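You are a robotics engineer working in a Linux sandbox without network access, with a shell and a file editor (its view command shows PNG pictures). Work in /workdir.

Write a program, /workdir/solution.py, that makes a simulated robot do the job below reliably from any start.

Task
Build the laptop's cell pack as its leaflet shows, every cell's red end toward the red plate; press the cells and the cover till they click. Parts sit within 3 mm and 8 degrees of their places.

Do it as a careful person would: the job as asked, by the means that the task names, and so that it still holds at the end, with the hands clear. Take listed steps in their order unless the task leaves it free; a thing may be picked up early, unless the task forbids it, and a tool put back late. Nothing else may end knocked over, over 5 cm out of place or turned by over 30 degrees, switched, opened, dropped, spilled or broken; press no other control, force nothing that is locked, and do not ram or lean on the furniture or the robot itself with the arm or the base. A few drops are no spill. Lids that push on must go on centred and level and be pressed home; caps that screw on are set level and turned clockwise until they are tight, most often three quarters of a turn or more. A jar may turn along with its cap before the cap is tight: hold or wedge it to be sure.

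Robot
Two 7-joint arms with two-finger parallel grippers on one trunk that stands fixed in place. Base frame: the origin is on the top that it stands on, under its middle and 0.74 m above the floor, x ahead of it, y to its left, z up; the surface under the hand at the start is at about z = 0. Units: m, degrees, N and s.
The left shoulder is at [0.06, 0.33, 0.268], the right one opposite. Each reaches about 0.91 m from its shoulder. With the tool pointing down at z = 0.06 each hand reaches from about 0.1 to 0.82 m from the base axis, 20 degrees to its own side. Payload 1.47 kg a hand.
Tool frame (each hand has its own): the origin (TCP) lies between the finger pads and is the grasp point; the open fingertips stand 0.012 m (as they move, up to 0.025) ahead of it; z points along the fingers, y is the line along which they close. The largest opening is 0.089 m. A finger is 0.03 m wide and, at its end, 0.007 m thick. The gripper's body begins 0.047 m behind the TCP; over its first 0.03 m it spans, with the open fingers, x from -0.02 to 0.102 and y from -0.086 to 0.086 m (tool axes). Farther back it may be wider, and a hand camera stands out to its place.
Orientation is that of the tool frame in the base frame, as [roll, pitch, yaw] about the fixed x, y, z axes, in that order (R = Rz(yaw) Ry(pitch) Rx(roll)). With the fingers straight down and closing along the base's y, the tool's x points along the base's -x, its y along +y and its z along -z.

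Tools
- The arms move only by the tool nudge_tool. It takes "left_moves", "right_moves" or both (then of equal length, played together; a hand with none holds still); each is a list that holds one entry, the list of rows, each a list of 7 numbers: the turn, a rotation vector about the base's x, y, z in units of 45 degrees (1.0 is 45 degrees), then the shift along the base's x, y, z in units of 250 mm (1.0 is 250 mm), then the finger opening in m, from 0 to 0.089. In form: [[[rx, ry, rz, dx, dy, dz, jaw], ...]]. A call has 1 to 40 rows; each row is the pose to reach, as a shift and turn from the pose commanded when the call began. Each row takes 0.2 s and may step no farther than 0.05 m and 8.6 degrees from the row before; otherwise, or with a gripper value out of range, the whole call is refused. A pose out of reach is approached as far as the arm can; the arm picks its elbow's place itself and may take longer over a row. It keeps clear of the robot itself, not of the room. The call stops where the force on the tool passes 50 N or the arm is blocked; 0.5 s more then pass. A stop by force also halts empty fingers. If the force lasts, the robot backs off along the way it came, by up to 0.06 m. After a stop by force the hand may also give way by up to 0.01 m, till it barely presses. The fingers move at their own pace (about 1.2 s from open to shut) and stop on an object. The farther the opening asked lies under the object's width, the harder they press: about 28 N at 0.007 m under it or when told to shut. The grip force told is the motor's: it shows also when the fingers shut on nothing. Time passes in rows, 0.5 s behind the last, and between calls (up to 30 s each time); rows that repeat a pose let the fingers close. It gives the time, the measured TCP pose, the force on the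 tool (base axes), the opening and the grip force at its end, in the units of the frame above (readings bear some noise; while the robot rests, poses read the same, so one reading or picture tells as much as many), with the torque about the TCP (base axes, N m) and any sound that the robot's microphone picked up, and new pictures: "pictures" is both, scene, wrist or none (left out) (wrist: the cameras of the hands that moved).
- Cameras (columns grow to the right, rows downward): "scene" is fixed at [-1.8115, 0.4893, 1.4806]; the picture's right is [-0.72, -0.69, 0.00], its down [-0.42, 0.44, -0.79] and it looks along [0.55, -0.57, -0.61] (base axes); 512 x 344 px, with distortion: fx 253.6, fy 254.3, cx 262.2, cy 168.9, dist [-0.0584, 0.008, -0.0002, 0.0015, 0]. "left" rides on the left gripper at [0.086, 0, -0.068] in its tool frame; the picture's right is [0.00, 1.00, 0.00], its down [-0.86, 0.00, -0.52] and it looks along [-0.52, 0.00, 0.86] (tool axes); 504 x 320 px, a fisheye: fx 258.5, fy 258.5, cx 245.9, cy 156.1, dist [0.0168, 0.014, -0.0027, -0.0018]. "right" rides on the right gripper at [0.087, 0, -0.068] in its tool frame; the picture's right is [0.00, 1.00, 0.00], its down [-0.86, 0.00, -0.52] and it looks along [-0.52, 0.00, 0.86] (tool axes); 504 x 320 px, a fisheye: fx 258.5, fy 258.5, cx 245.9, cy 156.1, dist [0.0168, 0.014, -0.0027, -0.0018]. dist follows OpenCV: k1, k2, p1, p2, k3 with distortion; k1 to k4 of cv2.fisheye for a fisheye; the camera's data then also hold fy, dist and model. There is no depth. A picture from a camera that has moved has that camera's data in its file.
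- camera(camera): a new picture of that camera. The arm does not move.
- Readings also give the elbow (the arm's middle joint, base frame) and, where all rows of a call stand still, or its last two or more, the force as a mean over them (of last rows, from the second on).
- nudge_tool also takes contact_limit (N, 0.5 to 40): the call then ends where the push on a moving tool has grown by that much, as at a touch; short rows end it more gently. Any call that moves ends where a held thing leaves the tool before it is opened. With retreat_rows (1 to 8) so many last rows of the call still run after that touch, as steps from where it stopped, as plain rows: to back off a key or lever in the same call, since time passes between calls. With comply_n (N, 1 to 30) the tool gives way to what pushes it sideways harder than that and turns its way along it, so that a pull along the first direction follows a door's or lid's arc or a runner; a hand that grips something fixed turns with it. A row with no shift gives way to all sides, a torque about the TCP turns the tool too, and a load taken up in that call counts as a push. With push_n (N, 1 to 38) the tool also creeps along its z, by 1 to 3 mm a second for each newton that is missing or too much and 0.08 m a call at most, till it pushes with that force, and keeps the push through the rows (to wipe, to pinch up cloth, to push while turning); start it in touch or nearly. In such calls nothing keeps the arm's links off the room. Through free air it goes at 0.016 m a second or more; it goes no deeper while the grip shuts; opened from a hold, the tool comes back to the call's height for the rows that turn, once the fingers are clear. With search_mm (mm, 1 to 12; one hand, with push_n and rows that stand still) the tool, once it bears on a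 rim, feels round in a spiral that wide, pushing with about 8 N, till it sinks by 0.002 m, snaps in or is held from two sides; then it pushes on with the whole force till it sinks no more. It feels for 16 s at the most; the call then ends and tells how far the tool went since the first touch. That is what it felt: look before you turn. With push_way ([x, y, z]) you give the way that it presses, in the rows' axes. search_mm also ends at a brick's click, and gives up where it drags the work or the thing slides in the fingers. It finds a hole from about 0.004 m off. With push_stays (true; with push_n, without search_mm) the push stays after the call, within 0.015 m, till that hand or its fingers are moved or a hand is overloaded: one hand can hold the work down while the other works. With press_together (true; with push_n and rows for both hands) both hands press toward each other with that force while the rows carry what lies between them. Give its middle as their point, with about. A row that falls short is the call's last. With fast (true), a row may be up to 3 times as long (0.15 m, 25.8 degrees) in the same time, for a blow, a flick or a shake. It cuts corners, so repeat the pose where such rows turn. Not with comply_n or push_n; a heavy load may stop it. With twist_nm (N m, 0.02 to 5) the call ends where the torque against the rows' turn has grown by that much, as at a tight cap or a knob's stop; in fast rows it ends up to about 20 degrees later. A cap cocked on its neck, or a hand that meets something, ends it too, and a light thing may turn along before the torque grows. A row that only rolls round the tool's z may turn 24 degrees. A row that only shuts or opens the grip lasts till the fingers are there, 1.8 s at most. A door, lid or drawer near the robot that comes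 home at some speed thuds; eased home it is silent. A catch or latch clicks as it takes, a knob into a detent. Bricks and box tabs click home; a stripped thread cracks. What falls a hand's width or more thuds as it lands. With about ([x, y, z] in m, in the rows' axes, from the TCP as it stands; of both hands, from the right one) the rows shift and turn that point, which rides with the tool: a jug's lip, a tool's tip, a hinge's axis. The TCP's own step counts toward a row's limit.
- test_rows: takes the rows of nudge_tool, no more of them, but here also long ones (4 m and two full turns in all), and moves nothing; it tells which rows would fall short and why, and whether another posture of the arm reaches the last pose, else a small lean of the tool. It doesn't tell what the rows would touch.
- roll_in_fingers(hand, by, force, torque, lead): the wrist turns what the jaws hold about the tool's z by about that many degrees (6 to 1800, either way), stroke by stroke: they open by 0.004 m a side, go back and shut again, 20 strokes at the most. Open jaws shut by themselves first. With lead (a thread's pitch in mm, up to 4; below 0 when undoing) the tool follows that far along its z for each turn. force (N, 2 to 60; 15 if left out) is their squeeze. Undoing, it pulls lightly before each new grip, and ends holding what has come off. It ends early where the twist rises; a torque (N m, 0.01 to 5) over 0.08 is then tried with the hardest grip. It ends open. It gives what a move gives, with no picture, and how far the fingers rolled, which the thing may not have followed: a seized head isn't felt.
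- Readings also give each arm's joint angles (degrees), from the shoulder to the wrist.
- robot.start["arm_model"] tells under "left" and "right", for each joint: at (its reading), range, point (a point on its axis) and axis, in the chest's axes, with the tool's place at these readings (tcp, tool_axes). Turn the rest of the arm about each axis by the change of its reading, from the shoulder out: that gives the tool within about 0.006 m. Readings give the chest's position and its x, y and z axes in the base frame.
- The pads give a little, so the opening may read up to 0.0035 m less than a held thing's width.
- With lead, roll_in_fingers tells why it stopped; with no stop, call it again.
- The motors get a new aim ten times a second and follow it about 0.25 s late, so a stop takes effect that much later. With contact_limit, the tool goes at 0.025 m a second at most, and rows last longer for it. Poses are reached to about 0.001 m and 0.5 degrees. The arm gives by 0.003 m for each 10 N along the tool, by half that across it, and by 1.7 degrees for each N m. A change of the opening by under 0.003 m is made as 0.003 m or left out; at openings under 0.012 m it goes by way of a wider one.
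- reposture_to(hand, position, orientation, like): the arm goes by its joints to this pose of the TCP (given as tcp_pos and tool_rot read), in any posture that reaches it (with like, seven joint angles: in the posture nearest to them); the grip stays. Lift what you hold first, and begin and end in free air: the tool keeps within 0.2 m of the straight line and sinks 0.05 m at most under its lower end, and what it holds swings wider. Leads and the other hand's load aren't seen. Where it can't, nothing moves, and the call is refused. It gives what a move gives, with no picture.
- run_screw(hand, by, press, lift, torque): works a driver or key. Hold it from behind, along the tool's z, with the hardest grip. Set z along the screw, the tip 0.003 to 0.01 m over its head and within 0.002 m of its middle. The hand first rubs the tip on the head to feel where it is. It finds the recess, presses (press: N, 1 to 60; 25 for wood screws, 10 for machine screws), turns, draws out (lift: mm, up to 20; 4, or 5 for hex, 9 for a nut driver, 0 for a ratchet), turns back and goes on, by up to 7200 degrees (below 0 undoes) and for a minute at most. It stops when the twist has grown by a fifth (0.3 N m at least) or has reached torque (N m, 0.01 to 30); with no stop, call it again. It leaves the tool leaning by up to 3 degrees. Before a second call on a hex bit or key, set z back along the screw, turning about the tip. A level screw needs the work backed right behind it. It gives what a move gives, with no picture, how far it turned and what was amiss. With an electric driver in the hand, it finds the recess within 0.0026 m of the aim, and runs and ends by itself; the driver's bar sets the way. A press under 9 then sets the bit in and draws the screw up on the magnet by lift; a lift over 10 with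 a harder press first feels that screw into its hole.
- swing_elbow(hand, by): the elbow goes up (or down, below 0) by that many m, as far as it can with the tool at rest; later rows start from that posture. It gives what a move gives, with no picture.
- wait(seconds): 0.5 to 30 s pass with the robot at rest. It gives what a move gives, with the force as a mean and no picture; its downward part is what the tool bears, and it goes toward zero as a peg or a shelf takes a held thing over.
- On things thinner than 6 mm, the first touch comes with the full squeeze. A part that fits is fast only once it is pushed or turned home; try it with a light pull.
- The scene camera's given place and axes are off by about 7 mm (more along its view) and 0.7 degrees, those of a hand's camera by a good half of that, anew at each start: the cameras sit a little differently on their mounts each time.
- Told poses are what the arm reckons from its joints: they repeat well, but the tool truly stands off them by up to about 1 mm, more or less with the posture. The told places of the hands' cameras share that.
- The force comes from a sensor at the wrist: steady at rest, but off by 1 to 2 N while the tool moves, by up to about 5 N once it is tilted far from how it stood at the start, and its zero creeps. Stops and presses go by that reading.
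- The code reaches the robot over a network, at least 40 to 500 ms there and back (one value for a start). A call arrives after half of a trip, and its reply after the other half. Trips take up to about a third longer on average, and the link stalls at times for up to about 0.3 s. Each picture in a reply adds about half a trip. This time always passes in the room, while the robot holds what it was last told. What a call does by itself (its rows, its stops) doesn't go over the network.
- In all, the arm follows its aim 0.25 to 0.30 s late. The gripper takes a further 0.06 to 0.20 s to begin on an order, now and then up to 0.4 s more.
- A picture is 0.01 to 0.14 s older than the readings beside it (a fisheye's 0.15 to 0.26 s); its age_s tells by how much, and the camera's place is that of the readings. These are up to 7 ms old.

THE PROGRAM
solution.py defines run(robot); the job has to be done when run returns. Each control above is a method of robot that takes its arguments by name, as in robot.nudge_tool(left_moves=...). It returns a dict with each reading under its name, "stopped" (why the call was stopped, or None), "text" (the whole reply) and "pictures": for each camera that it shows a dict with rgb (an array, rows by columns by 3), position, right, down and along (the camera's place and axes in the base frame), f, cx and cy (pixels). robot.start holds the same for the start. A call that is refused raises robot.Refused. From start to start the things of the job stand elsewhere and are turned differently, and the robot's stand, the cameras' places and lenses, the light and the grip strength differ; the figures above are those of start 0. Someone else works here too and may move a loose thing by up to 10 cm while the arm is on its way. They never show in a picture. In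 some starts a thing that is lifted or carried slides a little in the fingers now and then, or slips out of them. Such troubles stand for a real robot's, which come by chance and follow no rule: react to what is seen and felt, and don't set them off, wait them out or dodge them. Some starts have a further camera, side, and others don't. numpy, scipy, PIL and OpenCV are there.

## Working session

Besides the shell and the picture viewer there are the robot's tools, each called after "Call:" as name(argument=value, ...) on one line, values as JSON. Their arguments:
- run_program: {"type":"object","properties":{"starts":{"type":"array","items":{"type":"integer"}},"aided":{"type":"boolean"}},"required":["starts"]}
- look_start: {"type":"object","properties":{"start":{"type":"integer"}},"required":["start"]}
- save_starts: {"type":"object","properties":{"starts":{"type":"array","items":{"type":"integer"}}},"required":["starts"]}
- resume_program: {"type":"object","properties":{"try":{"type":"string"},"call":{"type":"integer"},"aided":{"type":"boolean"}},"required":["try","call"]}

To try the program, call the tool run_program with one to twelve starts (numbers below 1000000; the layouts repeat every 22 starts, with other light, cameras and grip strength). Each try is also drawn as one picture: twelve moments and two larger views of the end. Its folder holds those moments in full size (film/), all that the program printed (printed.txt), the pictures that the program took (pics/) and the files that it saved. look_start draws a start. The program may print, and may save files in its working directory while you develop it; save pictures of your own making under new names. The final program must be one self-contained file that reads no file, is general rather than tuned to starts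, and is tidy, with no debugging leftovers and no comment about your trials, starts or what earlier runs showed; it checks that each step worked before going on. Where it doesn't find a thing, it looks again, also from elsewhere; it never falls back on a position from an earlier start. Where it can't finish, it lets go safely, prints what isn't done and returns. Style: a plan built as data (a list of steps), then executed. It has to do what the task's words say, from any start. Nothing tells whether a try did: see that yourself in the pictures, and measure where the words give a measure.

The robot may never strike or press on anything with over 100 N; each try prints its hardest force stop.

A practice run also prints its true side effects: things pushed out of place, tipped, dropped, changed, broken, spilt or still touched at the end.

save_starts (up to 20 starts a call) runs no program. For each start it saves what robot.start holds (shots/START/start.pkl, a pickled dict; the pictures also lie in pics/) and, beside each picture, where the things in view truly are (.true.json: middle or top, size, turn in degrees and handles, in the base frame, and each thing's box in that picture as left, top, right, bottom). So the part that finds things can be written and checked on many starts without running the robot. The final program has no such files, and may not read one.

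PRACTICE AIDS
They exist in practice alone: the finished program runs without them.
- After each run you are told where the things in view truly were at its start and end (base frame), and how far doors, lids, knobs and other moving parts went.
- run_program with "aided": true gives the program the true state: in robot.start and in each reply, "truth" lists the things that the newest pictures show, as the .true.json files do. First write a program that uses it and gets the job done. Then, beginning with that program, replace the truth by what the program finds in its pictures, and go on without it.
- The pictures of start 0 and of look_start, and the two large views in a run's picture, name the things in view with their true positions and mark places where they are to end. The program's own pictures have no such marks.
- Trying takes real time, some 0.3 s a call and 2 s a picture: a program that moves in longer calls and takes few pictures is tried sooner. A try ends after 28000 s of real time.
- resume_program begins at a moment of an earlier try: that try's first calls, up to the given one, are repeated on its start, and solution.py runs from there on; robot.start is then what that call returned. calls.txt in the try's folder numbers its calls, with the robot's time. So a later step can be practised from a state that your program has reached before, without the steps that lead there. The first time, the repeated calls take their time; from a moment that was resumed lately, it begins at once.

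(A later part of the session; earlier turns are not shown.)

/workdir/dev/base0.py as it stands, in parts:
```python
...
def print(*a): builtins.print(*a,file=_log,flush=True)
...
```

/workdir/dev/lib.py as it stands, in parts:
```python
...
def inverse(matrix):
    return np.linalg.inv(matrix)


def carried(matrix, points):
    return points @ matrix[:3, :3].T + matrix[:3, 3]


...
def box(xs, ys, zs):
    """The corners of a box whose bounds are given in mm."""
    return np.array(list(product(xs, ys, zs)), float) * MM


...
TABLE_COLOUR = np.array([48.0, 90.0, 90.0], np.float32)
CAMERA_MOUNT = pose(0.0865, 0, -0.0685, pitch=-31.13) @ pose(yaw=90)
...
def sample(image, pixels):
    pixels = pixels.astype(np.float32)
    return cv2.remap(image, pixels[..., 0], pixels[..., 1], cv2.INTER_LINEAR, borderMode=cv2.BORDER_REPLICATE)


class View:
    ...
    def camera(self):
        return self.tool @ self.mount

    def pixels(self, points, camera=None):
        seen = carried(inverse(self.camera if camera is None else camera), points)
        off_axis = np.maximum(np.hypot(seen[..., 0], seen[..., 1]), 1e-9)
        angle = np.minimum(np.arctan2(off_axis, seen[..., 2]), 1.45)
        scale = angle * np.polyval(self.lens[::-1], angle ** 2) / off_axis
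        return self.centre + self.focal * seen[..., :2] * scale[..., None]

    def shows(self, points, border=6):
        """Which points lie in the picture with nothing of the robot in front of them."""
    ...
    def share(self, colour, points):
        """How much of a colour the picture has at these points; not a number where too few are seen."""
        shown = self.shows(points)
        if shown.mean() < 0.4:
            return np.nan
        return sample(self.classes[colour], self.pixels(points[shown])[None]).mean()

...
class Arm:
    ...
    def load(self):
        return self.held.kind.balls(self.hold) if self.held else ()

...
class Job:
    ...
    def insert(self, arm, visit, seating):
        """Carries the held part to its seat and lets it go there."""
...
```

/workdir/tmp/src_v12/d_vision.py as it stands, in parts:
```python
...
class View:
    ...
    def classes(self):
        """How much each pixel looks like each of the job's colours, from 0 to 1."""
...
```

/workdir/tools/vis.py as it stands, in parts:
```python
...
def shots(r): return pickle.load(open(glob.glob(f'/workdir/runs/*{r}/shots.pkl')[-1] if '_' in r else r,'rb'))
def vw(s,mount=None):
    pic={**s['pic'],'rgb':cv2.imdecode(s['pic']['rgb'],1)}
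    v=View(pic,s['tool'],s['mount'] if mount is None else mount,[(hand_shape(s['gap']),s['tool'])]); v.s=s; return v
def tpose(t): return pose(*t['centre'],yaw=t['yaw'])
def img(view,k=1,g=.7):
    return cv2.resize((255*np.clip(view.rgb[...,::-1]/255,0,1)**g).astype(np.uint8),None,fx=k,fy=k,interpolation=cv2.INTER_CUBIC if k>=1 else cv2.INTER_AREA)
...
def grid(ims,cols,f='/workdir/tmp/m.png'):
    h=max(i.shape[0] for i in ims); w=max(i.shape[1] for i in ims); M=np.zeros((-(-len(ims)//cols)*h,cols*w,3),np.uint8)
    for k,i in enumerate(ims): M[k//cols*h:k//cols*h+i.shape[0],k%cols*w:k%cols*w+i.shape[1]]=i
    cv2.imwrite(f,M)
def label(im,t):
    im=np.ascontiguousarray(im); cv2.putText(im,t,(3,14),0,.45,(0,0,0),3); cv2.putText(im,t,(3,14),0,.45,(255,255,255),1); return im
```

```bash
cd /workdir && grep -n "STEP guard" runs/062_start12/log.txt | head -3; awk '/STEP guard/{f=1} f' runs/062_start12/log.txt | head -90 | cut -c1-200; for s in 71 106; do grep -n "!! plates\|!! spread\|STEP cell\|sabot\|TROUBLE" runs/062_start$s/log.txt | cut -c1-150; done; sed -n 90,140p dev/hook.py
```

```text
260:== STEP guard board cpu 39
291:== STEP guard board cpu 41
372:== STEP guard board cpu 54
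== STEP guard board cpu 39
 take guard board (347.4 -295.5 14.0|-71.5) right grasp (0.0 0.0 28.0|180.0) lean -0 0 open 20 cost 0.0 0.6 ['0.4']
  #166 t322 rep l J[  45   -9   -2  114   -4   75 -117] off 1 -> [388.8  45.8 309.9] g0.0 F[0.3 0.2 0.1]  
  #167 t325 rep l J[  41  -22  -17   91   -7  110 -117] off 0 -> [369.1 246.2 500. ] g0.0 F[-0.1  0.2 -0.1]  
  #168 t327 rep r J[  58  -48  -52  123  -42   93 -107] off 2 -> [ 405.9 -468.9  311.1] g88.8 F[0.1 0.2 0. ]  
  #169 t329 rep r J[ 66 -49 -62 159 -49  61 -64] off 2 -> [ 346.7 -295.9  112. ] g88.8 F[-0.3 -0.3 -0.1]  
  #170 t330 nud r d[0. 0. 0.] r0.0 n1 -> [ 347.1 -296.1  112.1] g19.7 F[ 0.1 -0.5  0. ]  
  #171 t331 nud r d[0. 0. 0.] r0.0 n1 PIC51 -> [ 347.1 -296.1  112. ] g19.7 F[-0.1 -0.5  0. ]  
   track board rack True (347.1 -295.7 0.0|108.2) p-0.0 ERR[0.2 -0.2 0.0|-179.8] tilt0 1.00
   track guard board True (347.6 -295.9 14.0|-71.7) p-0.0 ERR[0.1 0.6 0.0|0.3] tilt0 1.00
  #172 t333 nud r d[  0.18  -0.42 -38.  ] r0.2 n4 PIC52 -> [ 347.1 -296.3   74.3] g19.7 F[ 0.5 -0.5  0.1]  
   track board rack True (347.1 -295.7 0.0|108.3) p-0.0 ERR[0.3 -0.2 0.0|-179.7] tilt0 1.00
   track guard board True (347.6 -296.0 14.0|-71.7) p-0.0 ERR[0.2 0.6 0.0|0.3] tilt0 1.00
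  #173 t334 nud r d[  0.04  -0.13 -12.01] r0.0 n1 -> [ 347.2 -296.1   61.9] g19.7 F[-0.2 -0.3  0.5]  
  #174 t336 nud r d[  0.   0. -20.] r0.0 n7 lim4 -> [ 347.5 -295.8   42.4] g19.7 F[ 0.4 -0.6  0. ]  
  #175 t337 nud r d[0. 0. 0.] r0.0 n1 -> [ 347.5 -295.9   42.4] g2.4 F[ 0.3 -0.4  0. ]  
  #176 t339 nud r d[-0.11  0.13 15.4 ] r0.3 n4 -> [ 347.6 -296.1   58. ] g0.0 F[ 0.1 -0.5  0. ]  STOP stopped in row 4 (right hand): the held thing left the tool; the commanded pose is now the measure
!! STOP 176 stopped in row 4 (right hand): the held thing left the tool; the commanded pose is now the measured one
!! TROUBLE in move : the right hand was stopped in row 4 (right hand): the held thing left the tool; the commanded pose is now the measured one
  #177 t339 nud r d[0. 0. 0.] r0.0 n1 -> [ 347.5 -296.2   57.9] g0.0 F[ 0.1 -0.6 -0.1]  
  #178 t341 nud r d[0. 0. 0.] r0.0 n1 -> [ 347.5 -296.1   57.9] g12.7 F[ 0.3 -0.4  0. ]  
  #179 t342 nud r d[ 0.   0.  42.1] r0.0 n2 -> [ 348.7 -295.3   99.1] g12.7 F[-0.1 -0.5  0.5]  
 recover
  #180 t345 rep r J[  55  -42  -49  157  -36   59 -133] off 1 -> [ 348.3 -296.   139.3] g12.7 F[ 0.  -0.1  0.2]  
  #181 t347 nud r d[0. 0. 0.] r0.0 n1 -> [ 348.3 -296.   139.2] g88.8 F[ 0.  -0.2  0.2]  
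  #182 t347 nud r d[0. 0. 0.] r0.0 n1 PIC53 -> [ 348.3 -296.   139.2] g88.8 F[ 0.2 -0.2  0.1]  
  #183 t349 rep r J[  52  -40  -46  158  -33   58 -105] off 1 -> [ 347.8 -295.8  139.8] g88.8 F[ 0.3 -0.2  0. ]  
  #184 t350 nud r d[0. 0. 0.] r0.0 n1 PIC54 -> [ 347.6 -296.1  139.9] g88.8 F[ 0.1 -0.1  0. ]  
  #185 t352 rep r J[ 48 -38 -42 158 -30  56 -18] off 3 -> [ 347.9 -296.4  139.7] g88.8 F[ 0.  -0.4  0. ]  
  #186 t353 nud r d[0. 0. 0.] r0.0 n1 PIC55 -> [ 347.9 -296.3  139.8] g88.8 F[ 0.  -0.5  0. ]  
   strays [53, 54, 55]  
== STEP guard board cpu 41
  #187 t357 rep r J[ 38 -34 -42 157 -28  54  96] off 3 -> [ 360.  -344.9  139.5] g88.8 F[ 0.  -0.2  0.2]  
  #188 t358 nud r d[0. 0. 0.] r0.0 n1 PIC56 -> [ 359.9 -344.7  139.5] g88.8 F[ 0.1 -0.4  0.3]  
  #189 t363 rep r J[  43  -36  -37  159  -26   54 -106] off 1 -> [ 347.9 -295.6  139.6] g88.8 F[ 0.4 -0.2 -0.4]  
  #190 t364 nud r d[0. 0. 0.] r0.0 n1 PIC57 -> [ 347.9 -295.7  139.6] g88.8 F[ 0.3 -0.1 -0.2]  
  #191 t365 rep r J[ 42 -35 -36 159 -25  54 -77] off 1 -> [ 347.9 -296.7  139.6] g88.8 F[0.3 0.  0.1]  
  #192 t366 nud r d[0. 0. 0.] r0.0 n1 PIC58 -> [ 347.9 -296.6  139.6] g88.8 F[ 0.5 -0.1  0.1]  
   strays [56, 57, 58]  
  #193 t370 rep r J[ 31 -36 -40 158 -28  55  18] off 2 -> [ 350.2 -374.6  139.7] g88.8 F[0.  0.1 0.2]  
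  #194 t370 nud r d[0. 0. 0.] r0.0 n1 PIC59 -> [ 350.1 -374.4  139.7] g88.8 F[-0.1  0.   0.2]  
  #195 t373 rep r J[ 10 -45 -33 165 -27  59  96] off 3 -> [ 296.  -420.1  139.1] g88.8 F[-0.4 -0.2  0.2]  
  #196 t374 nud r d[0. 0. 0.] r0.0 n1 PIC60 -> [ 296.  -419.7  139.3] g88.8 F[-0.3  0.2  0.1]  
  #197 t378 rep r J[  19  -47  -30  166  -25   59 -104] off 0 -> [ 300.5 -370.3  139.6] g88.8 F[-0.1 -0.1  0.1]  
  #198 t379 nud r d[0. 0. 0.] r0.0 n1 PIC61 -> [ 300.5 -370.3  139.6] g88.8 F[ 0.  -0.2 -0.1]  
   strays [59, 60, 61]  
  #199 t384 rep r J[ 33 -32  -3 162  -2  51  37] off 2 -> [ 300.4 -189.3  139.6] g88.8 F[-0.1  0.   0.2]  
  #200 t385 nud r d[0. 0. 0.] r0.0 n1 PIC62 -> [ 300.4 -189.4  139.6] g88.8 F[-0.2 -0.1  0.2]  
  #201 t388 rep r J[ 30 -32   0 162   0  50 125] off 1 -> [ 300.2 -190.1  139.4] g88.8 F[-0.1 -0.2  0.1]  
  #202 t388 nud r d[0. 0. 0.] r0.0 n1 PIC63 -> [ 300.2 -190.   139.5] g88.8 F[-0.2 -0.3  0.2]  
  #203 t393 rep r J[ 39 -30   2 160   1  50 -76] off 1 -> [ 279.3 -144.5  139.6] g88.8 F[ 0.2 -0.1  0. ]  
  #204 t394 nud r d[0. 0. 0.] r0.0 n1 PIC64 -> [ 279.3 -144.5  139.6] g88.8 F[ 0.2 -0.2 -0.1]  
   strays [62, 63, 64]  
  #205 t397 rep r J[ 29 -20 -18 147   0  53 -37] off 1 -> [ 393.1 -246.1  163.7] g88.8 F[ 0.7 -0.5  0.2]  
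  #206 t398 rep r J[ 23  -4 -29 137  -3  47   2] off 3 -> [ 470.  -370.5  139.9] g88.8 F[0.4 0.1 0.1]  
  #207 t399 nud r d[0. 0. 0.] r0.0 n1 PIC65 -> [ 469.9 -370.   139.9] g88.8 F[0.3 0.1 0.3]  
  #208 t402 rep r J[ 18  -4 -23 137  -2  47  91] off 9 -> [ 470.1 -370.4  139.8] g88.8 F[ 0.2 -0.1  0.3]  
  #209 t403 nud r d[0. 0. 0.] r0.0 n1 PIC66 -> [ 470.1 -370.2  139.9] g88.8 F[ 0.2 -0.2  0.5]  
  #210 t408 rep r J[  16   -8  -15  142   -3   46 -112] off 1 -> [ 448.9 -324.7  139.2] g88.8 F[ 0.3 -0.2 -0.2]  
  #211 t408 nud r d[0. 0. 0.] r0.0 n1 PIC67 -> [ 449.  -324.7  139.3] g88.8 F[ 0.3 -0.1 -0.2]  
   strays [65, 66, 67]  
  #212 t413 rep r J[ 14   2  -8 138  -5  48   6] off 15 -> [ 446.7 -307.7   92.2] g88.8 F[-0.6 -0.3 -0.3]  
  #213 t415 rep r J[ 18   1  -6 131   0  47  78] off 27 -> [ 491.3 -234.4  139.2] g88.8 F[ 0.2 -0.3  0.3]  
  #214 t416 nud r d[0. 0. 0.] r0.0 n1 PIC68 -> [ 491.2 -234.8  139.1] g88.8 F[ 0.2 -0.2  0.6]  
  #215 t418 rep r J[ 17  -7  -2 141   0  46 140] off 0 -> [ 441.6 -230.8  139.2] g88.8 F[ 0.1 -0.1  0.2]  
  #216 t419 nud r d[0. 0. 0.] r0.0 n1 PIC69 -> [ 441.4 -231.   139.5] g88.8 F[ 0.3 -0.3  0.2]  
  #217 t423 rep r J[ 10 -17  -4 138  -8  60 -14] off 2 -> [ 434.7 -308.3  211.9] g88.8 F[-0.3  0.5  0.3]  
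  #218 t425 rep r J[ 16 -19  10 141   8  48 -66] off 1 -> [ 414.9 -142.3  215.2] g88.8 F[1.  0.4 0.6]  
  #219 t427 rep r J[  21   -8    1  142    0   46 -153] off 5 -> [ 420.4 -186.1  139.6] g88.8 F[ 0.6 -0.5  0.1]  
  #220 t428 nud r d[0. 0. 0.] r0.0 n1 PIC70 -> [ 420.3 -186.   139.6] g88.8 F[ 0.6 -0.5 -0.1]  
   strays [68, 69, 70]  
   strays []  
  #221 t431 rep r J[  21  -20  -18  116  -10   80 -151] off 0 -> [ 454.1 -355.6  353.5] g88.8 F[-0.1 -0.1  0.3]  
  #222 t433 rep r J[  21  -31  -38   90  -20  114 -149] off 0 -> [ 286.3 -556.6  500.2] g88.8 F[0.2 0.3 0.2]  
  #223 t436 rep l J[ 50  -2   1 100  -6  82 -20] off 3 -> [374.7 -21.4 345.3] g0.0 F[0.1 0.7 0. ]  
  #224 t439 rep l J[ 64  19  15 109  -6  53  76] off 1 -> [ 179.4 -193.7  139.6] g0.0 F[-0.2  0.9 -0.2]  
  #225 t441 nud l d[0. 0. 0.] r0.0 n1 -> [ 179.9 -193.9  139.7] g88.8 F[ 0.   0.8 -0.1]  
  #226 t442 nud l d[0. 0. 0.] r0.0 n1 PIC71 -> [ 179.9 -193.9  139.7] g88.8 F[ 0.   0.7 -0.2]  
  #227 t446 rep l J[ 51  12  21 123  -7  55 -87] off 4 -> [202.6 -89.9 106.8] g88.8 F[-0.2  0.5  0. ]  
  #228 t448 rep l J[  49    9   36  123   -7   50 -156] off 2 -> [ 108.6 -144.5  139.7] g88.8 F[-0.3  0.6 -0.3]  
  #229 t449 nud l d[0. 0. 0.] r0.0 n1 PIC72 -> [ 108.8 -144.6  139.7] g88.8 F[-0.3  0.5  0. ]  
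   strays [71, 72]  
  #230 t452 rep l J[  16  -34   21  127   12   85 -150] off 1 -> [286.4 104.2 339.4] g88.8 F[-0.1  0.5  0.4]  
  #231 t454 rep r J[ 16 -33 -46 121 -27  85 -80] off 1 -> [ 319.2 -603.5  320.8] g88.8 F[-0.2  0.1  0.1]  
  #232 t456 rep r J[ 11 -34 -53 152 -33  55 -11] off 2 -> [ 300.4 -549.7  139.6] g88.8 F[0. 0. 0.]  
  #233 t457 nud r d[0. 0. 0.] r0.0 n1 PIC73 -> [ 300.4 -549.9  139.9] g88.8 F[-0.2  0.   0.1]  
  #234 t459 rep r J[  7 -31 -50 152 -30  53  76] off 3 -> [ 300.6 -550.1  139.8] g88.8 F[0.3 0.  0.3]  
  #235 t460 nud r d[0. 0. 0.] r0.0 n1 PIC74 -> [ 300.7 -550.2  139.8] g88.8 F[0.3 0.1 0.3]  
  #236 t463 rep r J[-13 -24 -30 153 -15  49 155] off 3 -> [ 300.3 -549.9  139.3] g88.8 F[ 0.5 -0.3  0.1]  
  #237 t464 nud r d[0. 0. 0.] r0.0 n1 PIC75 -> [ 300.5 -550.   139.6] g88.8 F[ 0.4 -0.1 -0.1]  
314:== STEP cell 1 cpu 40
336:!! plates [('bla', np.float64(-103.7), 0), ('whi', np.float64(-35.0), 0), ('whi', np.float64(34.4), 8), ('red', np.float64(104.0), 0)]
344:!! plates [('bla', np.float64(-103.3), 0), ('whi', np.float64(-34.6), 0), ('whi', np.float64(34.8), 8), ('red', np.float64(104.4), 0)]
380:== STEP cell 2 cpu 43
405:!! plates [('bla', np.float64(-103.4), 0), ('whi', np.float64(-33.7), 8), ('whi', np.float64(34.9), 0), ('red', np.float64(104.5), 0)]
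413:!! plates [('bla', np.float64(-103.6), 0), ('whi', np.float64(-33.9), 8), ('whi', np.float64(34.7), 0), ('red', np.float64(104.3), 0)]
421:!! plates [('bla', np.float64(-103.5), 0), ('whi', np.float64(-33.7), 8), ('whi', np.float64(34.7), 0), ('red', np.float64(104.3), 0)]
425:!! spread
441:!! plates [('bla', np.float64(-103.8), 0), ('whi', np.float64(-34.1), 0), ('whi', np.float64(34.5), 0), ('red', np.float64(104.1), 0)]
479:== STEP cell 3 cpu 47
504:!! plates [('bla', np.float64(-103.1), 8), ('whi', np.float64(-34.3), 0), ('whi', np.float64(34.2), 0), ('red', np.float64(103.7), 0)]
512:!! plates [('bla', np.float64(-103.1), 8), ('whi', np.float64(-34.3), 0), ('whi', np.float64(34.2), 0), ('red', np.float64(103.8), 0)]
520:!! plates [('bla', np.float64(-103.1), 8), ('whi', np.float64(-34.4), 0), ('whi', np.float64(34.2), 0), ('red', np.float64(103.8), 0)]
524:!! spread
540:!! plates [('bla', np.float64(-104.1), 0), ('whi', np.float64(-34.3), 0), ('whi', np.float64(34.2), 0), ('red', np.float64(103.8), 0)]
558:== STEP cell 4 cpu 51
581:!! plates [('bla', np.float64(-103.7), 0), ('whi', np.float64(-34.0), 0), ('whi', np.float64(34.5), 0), ('red', np.float64(104.1), 0)]
318:== STEP cell 1 cpu 36
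332:!! TROUBLE in move : the right hand was stopped in row 2 (right hand): the held thing left the tool; the commanded pose is now the measured one
343:== STEP cell 1 cpu 39
367:!! plates [('bla', np.float64(-103.0), 0), ('whi', np.float64(36.0), 8), ('whi', np.float64(-34.0), 0), ('red', np.float64(104.0), 8)]
375:!! plates [('bla', np.float64(-103.2), 0), ('whi', np.float64(35.8), 8), ('whi', np.float64(-34.2), 0), ('red', np.float64(103.8), 8)]
383:!! plates [('bla', np.float64(-103.0), 0), ('whi', np.float64(36.0), 8), ('whi', np.float64(-34.0), 0), ('red', np.float64(104.0), 8)]
387:!! spread
403:!! plates [('bla', np.float64(-103.7), 0), ('whi', np.float64(34.3), 0), ('whi', np.float64(-34.7), 0), ('red', np.float64(104.3), 0)]
448:== STEP cell 2 cpu 46
473:!! plates [('bla', np.float64(-103.0), 0), ('whi', np.float64(35.0), 0), ('whi', np.float64(-33.0), 8), ('red', np.float64(103.9), 0)]
481:!! plates [('bla', np.float64(-103.1), 0), ('whi', np.float64(34.9), 0), ('whi', np.float64(-33.1), 8), ('red', np.float64(103.8), 0)]
489:!! plates [('bla', np.float64(-103.1), 0), ('whi', np.float64(34.9), 0), ('whi', np.float64(-33.1), 8), ('red', np.float64(103.8), 0)]
493:!! spread
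509:!! plates [('bla', np.float64(-103.0), 0), ('whi', np.float64(35.0), 0), ('whi', np.float64(-34.0), 0), ('red', np.float64(104.0), 0)]
551:== STEP cell 3 cpu 53
573:!! plates [('bla', np.float64(-102.7), 8), ('whi', np.float64(35.3), 0), ('whi', np.float64(-34.7), 0), ('red', np.float64(104.2), 0)]
581:!! plates [('bla', np.float64(-102.6), 8), ('whi', np.float64(35.4), 0), ('whi', np.float64(-34.6), 0), ('red', np.float64(104.4), 0)]
589:!! plates [('bla', np.float64(-102.5), 8), ('whi', np.float64(35.5), 0), ('whi', np.float64(-34.5), 0), ('red', np.float64(104.5), 0)]
593:!! spread
609:!! plates [('bla', np.float64(-103.6), 0), ('whi', np.float64(35.4), 0), ('whi', np.float64(-34.6), 0), ('red', np.float64(104.4), 0)]
625:== STEP cell 4 cpu 58
650:!! plates [('bla', np.float64(-103.9), 0), ('whi', np.float64(35.1), 0), ('whi', np.float64(-34.9), 0), ('red', np.float64(104.1), 0)]
spy(Job, 'fetch', lambda r, s, st: s.body.leeway and note('!! leeway', s.body.leeway))
spy(Bench, 'roomy_place', lambda r, s: note('   roomy', ps(s.shell.place), ps(r)))
def near_truth(kind, place):
    ts = [t for s in SHOTS[-3:] for t in s['truth'] if NAMES.get(kind.name, '?') in t['name'] and 'centre' in t]
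    if not ts: return ''
    t = min(ts, key=lambda t: np.linalg.norm(place[:3, 3] - t['centre']))
    return 'ERR%s tilt%s' % ((place[:3, 3] - t['centre']) * 1e3, t['tilt'])
def tilt(m): return np.degrees(np.arccos(np.clip(m[2, 2], -1, 1)))
def tl(p): return 't%.0f' % tilt(p)
spy(Bench, 'stray_fits', lambda r, s, k, v, m, reach: note('   strays', [x.n for x in v], ' | '.join('%.2f m%.2f %s %s' % (a, f.match, ps(f.place), tl(f.place)) for a, f in r[:1] + [e for e in r if distance(e[1].place, r[0][1].place) > .02][:2]), fits() and ''))
def aspect(k): return 'lying' if k in LYING.values() else 'inverted' if k is INVERTED_BOARD else 'leaning' if k.proper else 'standing'
spy(Bench, 'stray_part', lambda r, s, k, v, p: note('!! stray', k.name, aspect(r.kind), ps(r.place), tl(r.place), 'raw z%.1f' % (p[2, 3] * 1e3), near_truth(k, r.place)))
for n in ('upend', 'shove'): spy(Job, n, None, lambda s, *a, n=n: note(' ' + n))
_sf = Bench.stray_fits
def sf(self, kind, views, middle, reach):
    SHOTS[-1].setdefault('stray', []).append(dict(kind=kind.name, views=[v.n for v in views], middle=middle, reach=reach, stands=self.body.room.stands, parts=[(p.kind.name, p.place) for p in self.parts if not p.kind.proper]))
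    return _sf(self, kind, views, middle, reach)
Bench.stray_fits = sf
def traced(name):
    f = getattr(Job, name)
    def g(self, *a):
        try: return f(self, *a)
        except Trouble: raise
        except Exception: note('!! CRASH', traceback.format_exc()); raise
    setattr(Job, name, g)
traced('prepare'); traced('carry_out')
```

```bash
cd /workdir && sed -n 218,240p src/h_bench.py; sed -n '/^def colour_cue/,$p' src/f_finding.py
```

```text
    def fit_stray(self, kind, views, guess):
        """Fits a thin part that stands or lies level, or leans on something if that fits better."""
        covers = [(part.kind.opaque, part.place) for part in self.parts if part.gaps(guess[:3, 3]) < 0.06]

        def fitted(shape, start, slack, turn):
            """The fit's merit, which allows for what is hidden, and the fit. It counts less if it is inside a thing."""
            found = fit(views, shape, start, slack, (6, 4, 2, 2), covers)
            whole, place = agreement(views, shape, found.place), found.place @ inverse(turn)
            body = carried(place, filling(kind))
            inside = (body[:, 2] < self.heights(body, -MM) - MM) | (self.body.room.gaps(body, 0.0) < -0.008)
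            possible = ramp(inside.mean(), 0.45, 0.15)
            return possible * np.sqrt(found.match * whole), Fit(place, possible * whole)

        free = [fitted(FACES[kind], guess, (5, 5, 5, 20, 8, 8), pose())]
        rough = free[0][1].place
        body, level = carried(rough, filling(kind)), levelled(rough, rough[2, 3])
        propped = self.heights(body, 5 * MM).max() > body[:, 2].min() + MM
        top = carried(rough, [0, 0, np.copysign(kind.height, rough[2, 2])])
        free += [fitted(FACES[kind], pose(*top, heading(rough), roll=roll) @ pose(z=-kind.height),
                        (5, 5, 2, 2, 2, 8), pose()) for roll in (0, 12, -12) if propped]
        starts = [(shape, self.grounded(Part(each, level), 9 * MM, 9 * MM), turn)
                  for each, shape, turn in ((kind, FACES[kind], pose()), (LYING[kind], LYING[kind].shape, ON_SIDE))]
        if self.lies_on_shell(level):
def colour_cue(kind, covers, view, grid):
    """Where a picture has a thin part's colour, and a function that scores poses of the part by how much of that they
    cover. What lies behind the covers, or in a patch too wide for the part, counts next to nothing."""
    colour = 'pale' if kind.paint == 'white' else kind.paint
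    gains = shown_on(view, colour, grid, covers, 0.27) - 0.3
    patches = gains > 0 if colour == 'black' else sample(view.classes[colour], view.pixels(grid)) > 0.3
    wide = cv2.morphologyEx(np.uint8(patches), cv2.MORPH_OPEN, np.ones((20, 20), np.uint8))
    gains[cv2.dilate(wide, np.ones((5, 5), np.uint8)) > 0] = gains[[0, -1]] = gains[:, [0, -1]] = -0.03
    gains = cv2.GaussianBlur(gains, (0, 0), 0.6)
    along = np.linspace(-0.45, 0.45, 9) * kind.size[0]
    border = np.vstack([box(along, [0], (-7, 7)), box(along[[0, -1]], [0], (-2.5, 2.5))])

    def score(cells, facing):
        return np.sqrt(facing @ (kind.size[1] / np.array(kind.size))) * sample(gains, cells(border)).mean(1)

    return gains > 0.2, score


def strip_cue(view, grid):
    """The like for the black plate by its strip, which is lighter than the plate all round it."""
    dim = shown_on(view, 'dim', grid, [], 0.5)
    rims = np.vstack([box((-20, -11, 0, 11, 20), [0], (-7, 7)), box((-19, 19), [0], [0]), box([0], [0], (-4.5, 4.5))])
    discs = np.vstack([box((-13, -9.2, 9.2, 13), [0], (-1.8, 1.8)), box((-3, 3), [0], [0])])

    def score(cells, facing):
        contrast = np.sort(sample(dim, cells(rims)))[:, :3].mean(1) - np.sort(sample(dim, cells(discs)))[:, -3:].mean(1)
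        return facing[:, 1] * np.maximum(contrast, -0.05)

    holes = cv2.morphologyEx(dim, cv2.MORPH_BLACKHAT, np.ones((9, 9), np.uint8))
    return cv2.morphologyEx(holes, cv2.MORPH_OPEN, np.ones((3, 3), np.uint8)) > 0.25, score


def strewn(views, kind, cue, middle, reach, ground, random):
    """Poses near a point in which a thin part, standing or not, suits a cue in all pictures, with their scores; the
    best first. The ground tells how high the part may lie at any points."""
    pitch, size = 1.5 * MM, np.array(kind.size) * MM
    grid = lattice(*(np.arange(each - reach - 0.05, each + reach + 0.05, pitch) for each in middle[:2]))
    eyes = [view.camera[:3, 3] for view in views]
    hints, scorers = zip(*(cue(view, grid) for view in views))
    seeds = np.vstack([grid[hint] + (eye - grid[hint]) * 9 * MM / eye[2] for eye, hint in zip(eyes, hints)])
    seeds = seeds[(abs(seeds - middle)[:, :2] < reach).all(1)]
    if not len(seeds):
        return []

    def posed(states):
        places = np.tile(np.eye(4), (len(states), 1, 1))
        places[:, :3, :3] = turn_z(states[:, 3]) @ turn_y(states[:, 4]) @ turn_x(states[:, 5])
        places[:, :2, 3] = states[:, :2]
        places[:, 2, 3] = abs(places[:, 2, :3]) @ size / 2 + np.clip(states[:, 2], 0, ground(places[:, :3, 3]))
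        return places

    def scores(states):
        places, total = posed(states), 0
        axes, middles = places[:, :3, :3], places[:, :3, 3]
        for eye, score in zip(eyes, scorers):
            def cells(probes):
                points = middles[:, None] + probes @ axes.transpose(0, 2, 1)
                behind = eye + (points - eye) * eye[2] / (eye[2] - points[..., 2:])
                return (behind - grid[0, 0])[..., 1::-1] / pitch

            total += score(cells, abs(np.einsum('ni,nij->nj', unit(eye - middles), axes)))
        return total / len(views)

    states = random.uniform([-0.004, -0.004, -0.02, -1.6, -0.1, -1.6], [0.004, 0.004, 0.022, 1.6, 0.1, 1.6], (20000, 6))
    along = turn_z(states[:, 3])[:, :2, 0] * random.uniform(-0.012, 0.012, (len(states), 1))
    states[:, :2] += random.choice(seeds[:, :2], len(states)) + along
    for kept, scale in zip((600, 300, 120, 60, 30, 24, 24, 24, 24), np.geomspace(1.2, 0.15, 9)):
        states = states[np.argsort(-scores(states))]
        groups = np.c_[states[:, :2] // (0.1 / np.sqrt(kept)), abs(states[:, 5]) > 0.8]
        states, count = states[np.sort(np.unique(groups, axis=0, return_index=True)[1])[:kept]], 25 + 2400 // kept
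        steps = random.normal(0, scale, (len(states), count, 6)) * [0.004, 0.004, 0.004, 0.12, 0.08, 0.3]
        trials = states[:, None] + steps * (random.random(steps.shape) < 0.6) * (np.arange(count) > 0)[:, None]
        states = trials[np.arange(len(states)), scores(trials.reshape(-1, 6)).reshape(-1, count).argmax(1)]
    return sorted(zip(scores(states), posed(states)), key=lambda each: -each[0])
```

```bash
cd /workdir && sed -n '/^class View/,/^def /p' src/d_vision.py | head -110; grep -n "def shown_on" -A14 src/f_finding.py; python3 - <<'EOF'
import sys; sys.path.insert(0,'/workdir/tools')
from vis import *
S=shots('062_start12'); ims=[]
for n in (53,54,55):
    v=vw(S[n]); ims.append(img(v,1,1)[::-1,::-1])
for n in (53,54,55):
    v=vw(S[n]); ims.append(cv2.cvtColor(np.uint8(255*np.clip(v.classes['green'],0,1)),cv2.COLOR_GRAY2BGR)[::-1,::-1])
grid(ims,3)
EOF
```

```text
class View:
    """A picture of a hand's camera, its colours balanced by the table's."""

    def __init__(self, picture, tool, mount, covers=(), load=()):
        self.tool, self.mount = tool, mount
        self.covers, self.load = list(covers), list(load)
        self.focal = np.array([picture['f'], picture['fy']])
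        self.centre = np.array([picture['cx'], picture['cy']])
        self.lens = np.r_[1.0, picture['dist']]
        rgb = picture['rgb'].astype(np.float32)
        red, green, blue = cv2.split(cv2.GaussianBlur(rgb, (0, 0), 1.5))
        table = (green > 1.3 * red) & (blue > 1.25 * red) & (blue > 0.8 * green) & (green > 25)
        self.rgb = rgb * (TABLE_COLOUR / np.median(rgb[table], 0) if table.sum() > 500 else 1.0)
        self.size = np.array(rgb.shape[1::-1])

    @property
    def camera(self):
        return self.tool @ self.mount

    def pixels(self, points, camera=None):
        seen = carried(inverse(self.camera if camera is None else camera), points)
        off_axis = np.maximum(np.hypot(seen[..., 0], seen[..., 1]), 1e-9)
        angle = np.minimum(np.arctan2(off_axis, seen[..., 2]), 1.45)
        scale = angle * np.polyval(self.lens[::-1], angle ** 2) / off_axis
        return self.centre + self.focal * seen[..., :2] * scale[..., None]

    def shows(self, points, border=6):
        """Which points lie in the picture with nothing of the robot in front of them."""
        pixels = self.pixels(points)
        shown = ((pixels > border) & (pixels < self.size - border)).all(-1)
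        shown &= np.linalg.norm(pixels - self.centre, axis=-1) < 0.55 * self.size[0]
        for shape, place in self.covers + self.load:
            shown[shown] = ~shape.hides(place, self.camera[:3, 3], points[shown])
        return shown

    def share(self, colour, points):
        """How much of a colour the picture has at these points; not a number where too few are seen."""
        shown = self.shows(points)
        if shown.mean() < 0.4:
            return np.nan
        return sample(self.classes[colour], self.pixels(points[shown])[None]).mean()

    def lightness(self, points):
        return sample(self.rgb, self.pixels(points)[None])[..., 1:].mean()

    @cached_property
    def classes(self):
        """How much each pixel looks like each of the job's colours, from 0 to 1."""
        red, green, blue = cv2.split(np.log(cv2.GaussianBlur(self.rgb, (0, 0), 0.7) + 3))
        warm, cold, light = red - green, blue - green, green - np.log(TABLE_COLOUR[1])
        grey = ramp(abs(warm), 0.32, 0.18) * ramp(abs(cold + 0.04), 0.3, 0.2)
        return {'table': ramp(warm, -0.25, -0.42) * ramp(cold, -0.28, -0.16),
                'green': ramp(warm, -0.15, -0.4) * ramp(cold, -0.16, -0.3),
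                'red': ramp(warm - cold, 0.35, 0.6) * ramp(warm, 0.15, 0.4),
                'pink': ramp(warm, 0.15, 0.28) * ramp(warm - cold, 0.6, 0.45) * ramp(cold, -0.08, 0.0),
                'white': grey * ramp(light, 0.15, 0.45),
                'dark': ramp(warm, -0.42, -0.25) * ramp(light, 0.0, -0.35),
                'black': ramp(warm, -0.45, -0.28) * ramp(warm, 0.3, 0.15) * ramp(light, 0.15, -0.1),
                'pale': ramp(warm, -0.4, -0.25) * ramp(warm, 0.25, 0.12) * ramp(light, -0.15, 0.2),
                'dim': ramp(light, 0.05, -0.6)}


# ---------------------------------------------------------------- shapes, and fitting them to pictures

class Solid:
    """A convex body. With a paint, its outline is looked for; without one, it only hides what lies behind it."""

    def __init__(self, corners, paint=None, spacing=2.5 * MM):
        hull = ConvexHull(corners)
        self.corners, self.paint, self.spacing, self.faces = corners, paint, spacing, hull.equations
        self.planes = np.unique(hull.equations.round(9), axis=0)
        points, directions, faces = [], [], []
        for face, k in product(range(len(hull.simplices)) if paint else (), range(3)):
            other = hull.neighbors[face, k]
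            if face < other and not np.allclose(self.faces[face], self.faces[other], atol=1e-7):
                start, end = corners[np.delete(hull.simplices[face], k)]
                length = np.linalg.norm(end - start)
                count = int(np.ceil(length / spacing)) if length > 0.3 * MM else 0
                for share in (np.arange(count) + 0.5) / max(count, 1):
                    points.append(start + share * (end - start))
                    directions.append((end - start) / length)
                    faces.append((face, other))
        self.points, self.directions, self.sides = np.array(points), np.array(directions), np.array(faces)

    def outline(self, eye):
        """Points on the outline as seen from the eye, the outline's direction there and the way out of it."""
        facing = (self.faces[:, :3] @ eye + self.faces[:, 3] > 0)[self.sides]
        on = facing[:, 0] != facing[:, 1]
        outward = unit(np.cross(self.directions[on], self.points[on] - eye))
        outward *= np.sign(((self.points[on] - self.corners.mean(0)) * outward).sum(1, keepdims=True))
        return self.points[on], self.directions[on], outward

    def gaps(self, points):
        return (points @ self.planes[:, :3].T + self.planes[:, 3]).max(-1)

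    def moved(self, place):
        return Solid(carried(place, self.corners), self.paint, self.spacing)

    def hides(self, eye, points, grown=0.0):
        at_eye = self.planes[:, :3] @ eye + self.planes[:, 3] - grown
        at_points = points @ self.planes[:, :3].T + self.planes[:, 3] - grown
        with np.errstate(divide='ignore', invalid='ignore'):
            crossing = at_eye / (at_eye - at_points)
        enters = np.where((at_eye > 0) & (at_points <= 0), crossing, 0.0).max(-1)
        leaves = np.where((at_eye <= 0) & (at_points > 0), crossing, 1.0).min(-1)
        return (enters < leaves) & ~((at_eye > 0) & (at_points > 0)).any(-1)


class Shape:
    """Solids that move as one. The shell's case is open at the top, and does not hide what lies in it."""
49:def shown_on(view, colour, grid, covers, unseen):
50-    """A map of a colour over a grid of points on the table, with another value where these covers hide them."""
51-    masked = copy(view)
52-    masked.covers = view.covers + covers
53-    return np.where(masked.shows(grid), sample(view.classes[colour], view.pixels(grid)), unseen).astype(np.float32)
54-
55-
56-def colour_cue(kind, covers, view, grid):
57-    """Where a picture has a thin part's colour, and a function that scores poses of the part by how much of that they
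58-    cover. What lies behind the covers, or in a patch too wide for the part, counts next to nothing."""
59-    colour = 'pale' if kind.paint == 'white' else kind.paint
60-    gains = shown_on(view, colour, grid, covers, 0.27) - 0.3
61-    patches = gains > 0 if colour == 'black' else sample(view.classes[colour], view.pixels(grid)) > 0.3
62-    wide = cv2.morphologyEx(np.uint8(patches), cv2.MORPH_OPEN, np.ones((20, 20), np.uint8))
63-    gains[cv2.dilate(wide, np.ones((5, 5), np.uint8)) > 0] = gains[[0, -1]] = gains[:, [0, -1]] = -0.03
```

View /workdir/tmp/m.png

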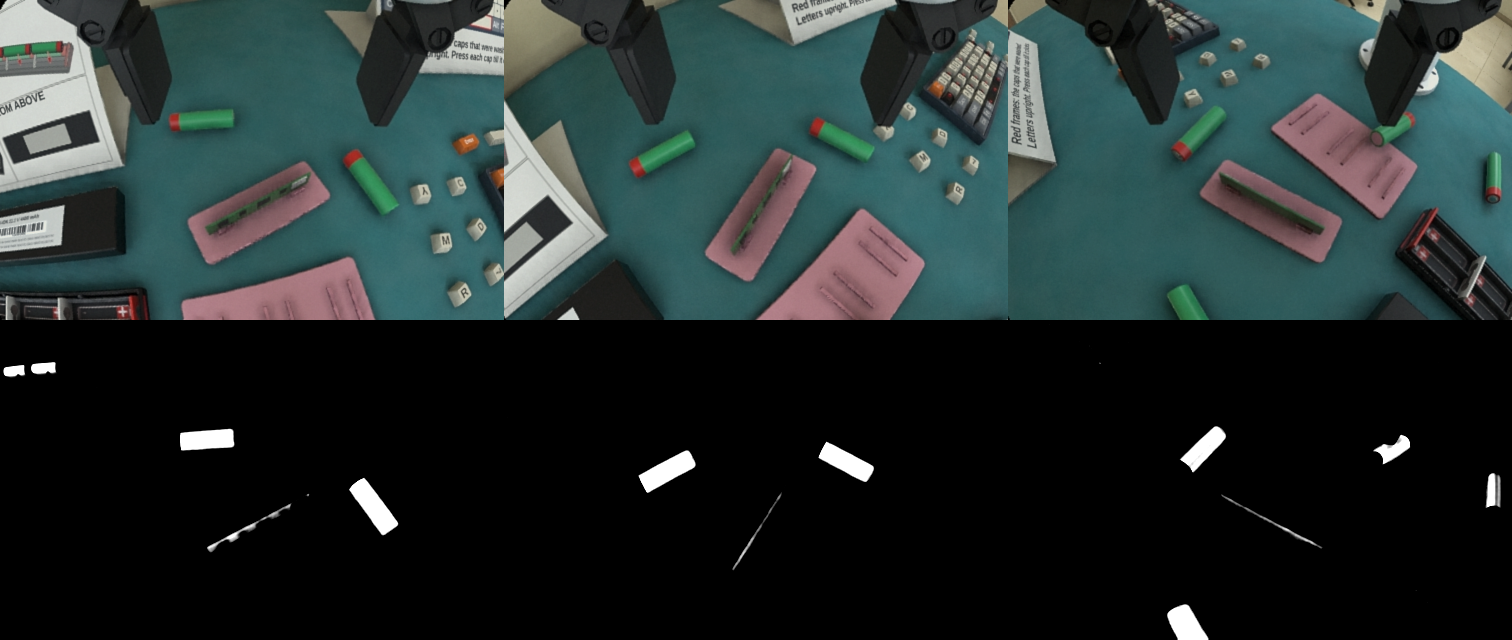

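```bash
cd /workdir && grep -l "stray" tools/*.py; for f in $(grep -l "stray" tools/*.py); do echo "--- $f"; head -50 $f; done | head -150; nproc
```

```text
tools/t6.py
tools/t8.py
--- tools/t6.py
# replays stray_fits on stored calls
from vis import *
import lib,sys
NAMES = {'guard board': 'guard', 'red plate': 'red con', 'black plate': 'black con', 'white plate': 'white con'}
KINDS={k.name:k for k in (SHELL,COVER,CELL,PLATE_RACK,BOARD_RACK,CELL_REST,*THIN)}
class B: pass
STANDS={}
def calls(batches):
    for b in batches:
        for d in sorted(glob.glob(f'/workdir/runs/{b}*')):
            try: S=shots(d.split('/')[-1])
            except Exception: continue
            import re
            try: STANDS[id(S)]=[pose(float(x)/1e3,float(y)/1e3,0,float(a)) for x,y,a in re.findall(r'\((\S+) (\S+) \S+\|(\S+?)\)',[l for l in open(d+'/log.txt') if '   room ' in l][0])]
            except IndexError: STANDS[id(S)]=[]
            for i,s in enumerate(S):
                for c in s.get('stray',[]): yield d.split('/')[-1],i,c,S
def bench_for(c,S):
    import re
    c['stands']=STANDS[id(S)]
    body=B(); body.room=Room(); body.room.stands=c['stands']; body.room.walls=np.array([2.,2.]); body.random=np.random.default_rng(0)
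    bench=Bench(body); bench.parts=[Part(KINDS[n],p) for n,p in c['parts']]
    if not bench.every(BOARD) and c['kind']!='guard board': bench.parts+=[Part(BOARD,pose(z=.014),r) for r in bench.every(BOARD_RACK)]
    views=[vw(S[n]) for n in c['views']]
    for v in views: v.covers+=[(STAND.shape,p) for p in c['stands']]
    return bench,views
def truth(c,S,bench):
    ts=[t for n in c['views'] for t in S[n]['truth'] if NAMES[c['kind']] in t['name'] and 'centre' in t]
    ts=[t for t in ts if not any(p.kind.name==c['kind'] and np.linalg.norm(p.place[:3,3]-t['centre'])<.006 for p in bench.parts)]
    return min(ts,key=lambda t:np.linalg.norm(np.array(t['centre'])-c['middle']),default=None)
def tl(p): return np.degrees(np.arccos(min(1,abs(p[2,2]))))
if __name__=='__main__':
    only=sys.argv[2] if len(sys.argv)>2 else ''; mode=sys.argv[3] if len(sys.argv)>3 else 'close'
    for r,i,c,S in calls(sys.argv[1].split(',')):
        if only not in c['kind'] or (c['reach']<.05)!=(mode=='close') or not c['views']: continue
        bench,views=bench_for(c,S); t=truth(c,S,bench); t0=time.time()
        fits=bench.stray_fits(KINDS[c['kind']],views,c['middle'],c['reach'])
        there=t and abs(np.array(t['centre'])-c['middle'])[:2].max()<c['reach']+.01
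        good=[(a,f) for a,f in fits if there and np.linalg.norm(f.place[:3,3]-t['centre'])<.012]
        bad=[(a,f) for a,f in fits if not t or np.linalg.norm(f.place[:3,3]-t['centre'])>.025]
        g=good[0] if good else None
        print(r[:3],r[9:],i,c['kind'][:5],(f"z{t['centre'][2]*1e3:.0f} t{min(t['tilt'],180-t['tilt'])}" if there else '-'),
              (f"GOOD {g[0]:.2f} m{g[1].match:.2f} e{np.linalg.norm(g[1].place[:3,3]-t['centre'])*1e3:.1f} t{tl(g[1].place):.0f}" + ('' if g[1] is fits[0][1] else ' NOTFIRST') if g else 'MISSED' if there else ''),
              f"bad {bad[0][0]:.2f} m{bad[0][1].match:.2f}" if bad else '',flush=True)
--- tools/t8.py
# offline job at a stored stray call
from t6 import *
import re
class Fake:
    Refused=Exception
    def __init__(s,joints):
        s.start={}
        for side,j in zip(SIDES,joints):
            t=tool_pose(side,j); s.start.update({f'{side}_tcp_pos':t[:3,3],f'{side}_tool_rot':Rotation.from_matrix(t[:3,:3]).as_euler('xyz',True),f'{side}_joint angles':np.degrees(j),f'{side}_finger_gap':.089})
def job_at(run,n):
    for r,i,c,S in calls([run]):
        if i<n or c['reach']>.05: continue
        b,views=bench_for(c,S); job=Job(Fake(S[i]['joints'])); job.body.room.stands=c['stands']
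        l=[l for l in open(f'/workdir/runs/{r}/log.txt') if '   room ' in l][0]; job.body.room.walls=np.array(re.search(r'\[(.*?)\]',l)[1].split(),float)
        job.bench.parts=b.parts; job.bench.overview=[vw(s) for s in S[:10]]
        k=KINDS[c['kind']]; f=job.bench.stray_fits(k,views,c['middle'],c['reach'])[0][1]
        p=job.bench.stray_part(k,views,f.place); job.bench.parts.append(p); print(i,ps(p.place)); return job,p,views
2
```

```bash
cd /workdir && python3 - <<'EOF'
import sys; sys.path.insert(0,'/workdir/tools')
from vis import *
import os
# colour of the board's face while it stands in its rack, over many runs
for d in sorted(glob.glob('/workdir/runs/05[0-9]_start*')+glob.glob('/workdir/runs/062_start12'))[-32:]:
    if not os.path.exists(d+'/shots.pkl'): continue
    S=pickle.load(open(d+'/shots.pkl','rb')); out=[]
    for s in S[:40]:
        T=[t for t in s['truth'] if 'guard' in t['name'] and 'centre' in t]
        if not T or np.allclose(s['mount'],CAMERA_MOUNT): continue
        p=tpose(T[0]); v=vw(s); e=carried(inverse(p),v.camera[:3,3])
        if np.linalg.norm(e)>0.22 or abs(e[1])<0.05: continue
        pts=carried(p,box(range(-40,41,4),[np.sign(e[1])],(-2,0,2,4)))
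        if not v.shows(pts).all(): continue
        c=np.log(sample(cv2.GaussianBlur(v.rgb,(0,0),.7),v.pixels(pts)[None])[0]+3)
        out.append('%s w%.2f c%.2f l%.2f g%.2f'%('chip' if e[1]<0 else 'back',*np.median(np.c_[c[:,0]-c[:,1],c[:,2]-c[:,1],c[:,1]-np.log(TABLE_COLOUR[1])],0),v.share('green',pts)))
    print(d[-14:],out[:3])
EOF
```

```text
ns/053_start69 ['chip w-0.46 c-0.35 l-0.19 g0.63']
ns/053_start70 ['chip w-0.34 c-0.33 l-0.23 g0.55']
ns/054_start41 ['back w-0.36 c-0.65 l-0.83 g0.84', 'back w-0.36 c-0.68 l-0.82 g0.80', 'chip w-0.32 c-0.38 l-0.29 g0.57']
ns/054_start63 ['back w-0.37 c-0.60 l-0.72 g0.87', 'back w-0.37 c-0.62 l-0.73 g0.88', 'chip w-0.36 c-0.35 l-0.31 g0.61']
ns/054_start66 ['back w-0.37 c-0.48 l-0.72 g0.84', 'back w-0.38 c-0.49 l-0.73 g0.84', 'chip w-0.35 c-0.30 l-0.33 g0.53']
ns/054_start70 ['chip w-0.30 c-0.33 l-0.21 g0.52']
ns/054_start71 ['back w-0.32 c-0.48 l-0.80 g0.67', 'back w-0.31 c-0.47 l-0.79 g0.62', 'chip w-0.39 c-0.35 l-0.30 g0.59']
ns/054_start72 ['back w-0.41 c-0.55 l-0.83 g0.91', 'back w-0.42 c-0.55 l-0.81 g0.93', 'chip w-0.42 c-0.34 l-0.20 g0.63']
ns/055_start54 ['back w-0.41 c-0.65 l-0.99 g0.88', 'back w-0.40 c-0.62 l-0.97 g0.86', 'chip w-0.42 c-0.38 l-0.22 g0.62']
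ns/055_start60 ['back w-0.43 c-0.57 l-0.81 g0.94', 'back w-0.42 c-0.58 l-0.82 g0.94', 'chip w-0.32 c-0.32 l-0.21 g0.54']
ns/055_start72 ['back w-0.43 c-0.56 l-0.82 g0.96', 'back w-0.42 c-0.56 l-0.82 g0.95', 'chip w-0.43 c-0.34 l-0.23 g0.65']
ns/055_start73 ['chip w-0.46 c-0.39 l-0.30 g0.70']
ns/055_start74 ['back w-0.35 c-0.57 l-0.82 g0.79', 'back w-0.37 c-0.59 l-0.85 g0.83', 'chip w-0.42 c-0.36 l-0.30 g0.60']
ns/055_start75 ['back w-0.37 c-0.52 l-0.79 g0.80', 'back w-0.36 c-0.49 l-0.79 g0.77', 'chip w-0.37 c-0.32 l-0.29 g0.58']
s/057_start101 ['chip w-0.32 c-0.33 l-0.18 g0.55']
s/057_start104 ['back w-0.40 c-0.50 l-0.77 g0.90', 'back w-0.42 c-0.47 l-0.73 g0.90', 'chip w-0.36 c-0.28 l-0.23 g0.53']
s/057_start106 ['back w-0.36 c-0.61 l-0.79 g0.79', 'back w-0.35 c-0.61 l-0.81 g0.78', 'chip w-0.47 c-0.39 l-0.23 g0.64']
s/058_start106 []
s/059_start101 ['chip w-0.34 c-0.36 l-0.22 g0.58']
s/059_start104 ['back w-0.40 c-0.49 l-0.77 g0.85', 'back w-0.40 c-0.46 l-0.78 g0.82', 'chip w-0.36 c-0.27 l-0.24 g0.54']
ns/059_start12 ['back w-0.36 c-0.44 l-0.75 g0.82', 'back w-0.36 c-0.44 l-0.75 g0.82', 'chip w-0.32 c-0.31 l-0.32 g0.52']
ns/062_start12 ['back w-0.36 c-0.44 l-0.74 g0.82', 'back w-0.35 c-0.45 l-0.76 g0.81', 'chip w-0.28 c-0.27 l-0.34 g0.46']
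```

```bash
cd /workdir && python3 - <<'EOF'
import sys; sys.path.insert(0,'/workdir/tools')
from vis import *
S=shots('062_start12'); ims=[]
for n in (53,54,55,56,57,58):
    s=S[n]; v=vw(s); T=[t for t in s['truth'] if 'guard' in t['name']][0]; p=tpose(T); c=v.pixels(p[:3,3])
    ims.append(label(cv2.resize(cv2.getRectSubPix(img(v,1,.7),(140,110),tuple(map(float,c))),None,fx=3.5,fy=3.5,interpolation=cv2.INTER_CUBIC)[::-1,::-1],'%d tilt %s yaw %s'%(n,T['tilt'],T['yaw'])))
    e=carried(inverse(p),v.camera[:3,3]); pts=carried(p,box(range(-40,41,4),[np.sign(e[1])],(-2,0,2,4)))
    c=np.log(sample(cv2.GaussianBlur(v.rgb,(0,0),.7),v.pixels(pts)[None])[0]+3)
    print(n,e*1e3,np.median(np.c_[c[:,0]-c[:,1],c[:,2]-c[:,1],c[:,1]-np.log(TABLE_COLOUR[1])],0))
grid(ims,3)
EOF
```

```text
53 [-44.94 -68.41 191.72] [-0.13 -0.19 -0.32]
54 [-73.22 -37.48 192.56] [-0.04 -0.16 -0.29]
55 [-36.75  73.15 192.32] [-0.11 -0.3  -0.66]
56 [131.22 -16.36 192.02] [-0.04 -0.12 -0.19]
57 [-76.93 -30.26 191.84] [ 0.03 -0.13 -0.24]
58 [-81.03  11.24 191.84] [ 0.01 -0.19 -0.31]
```

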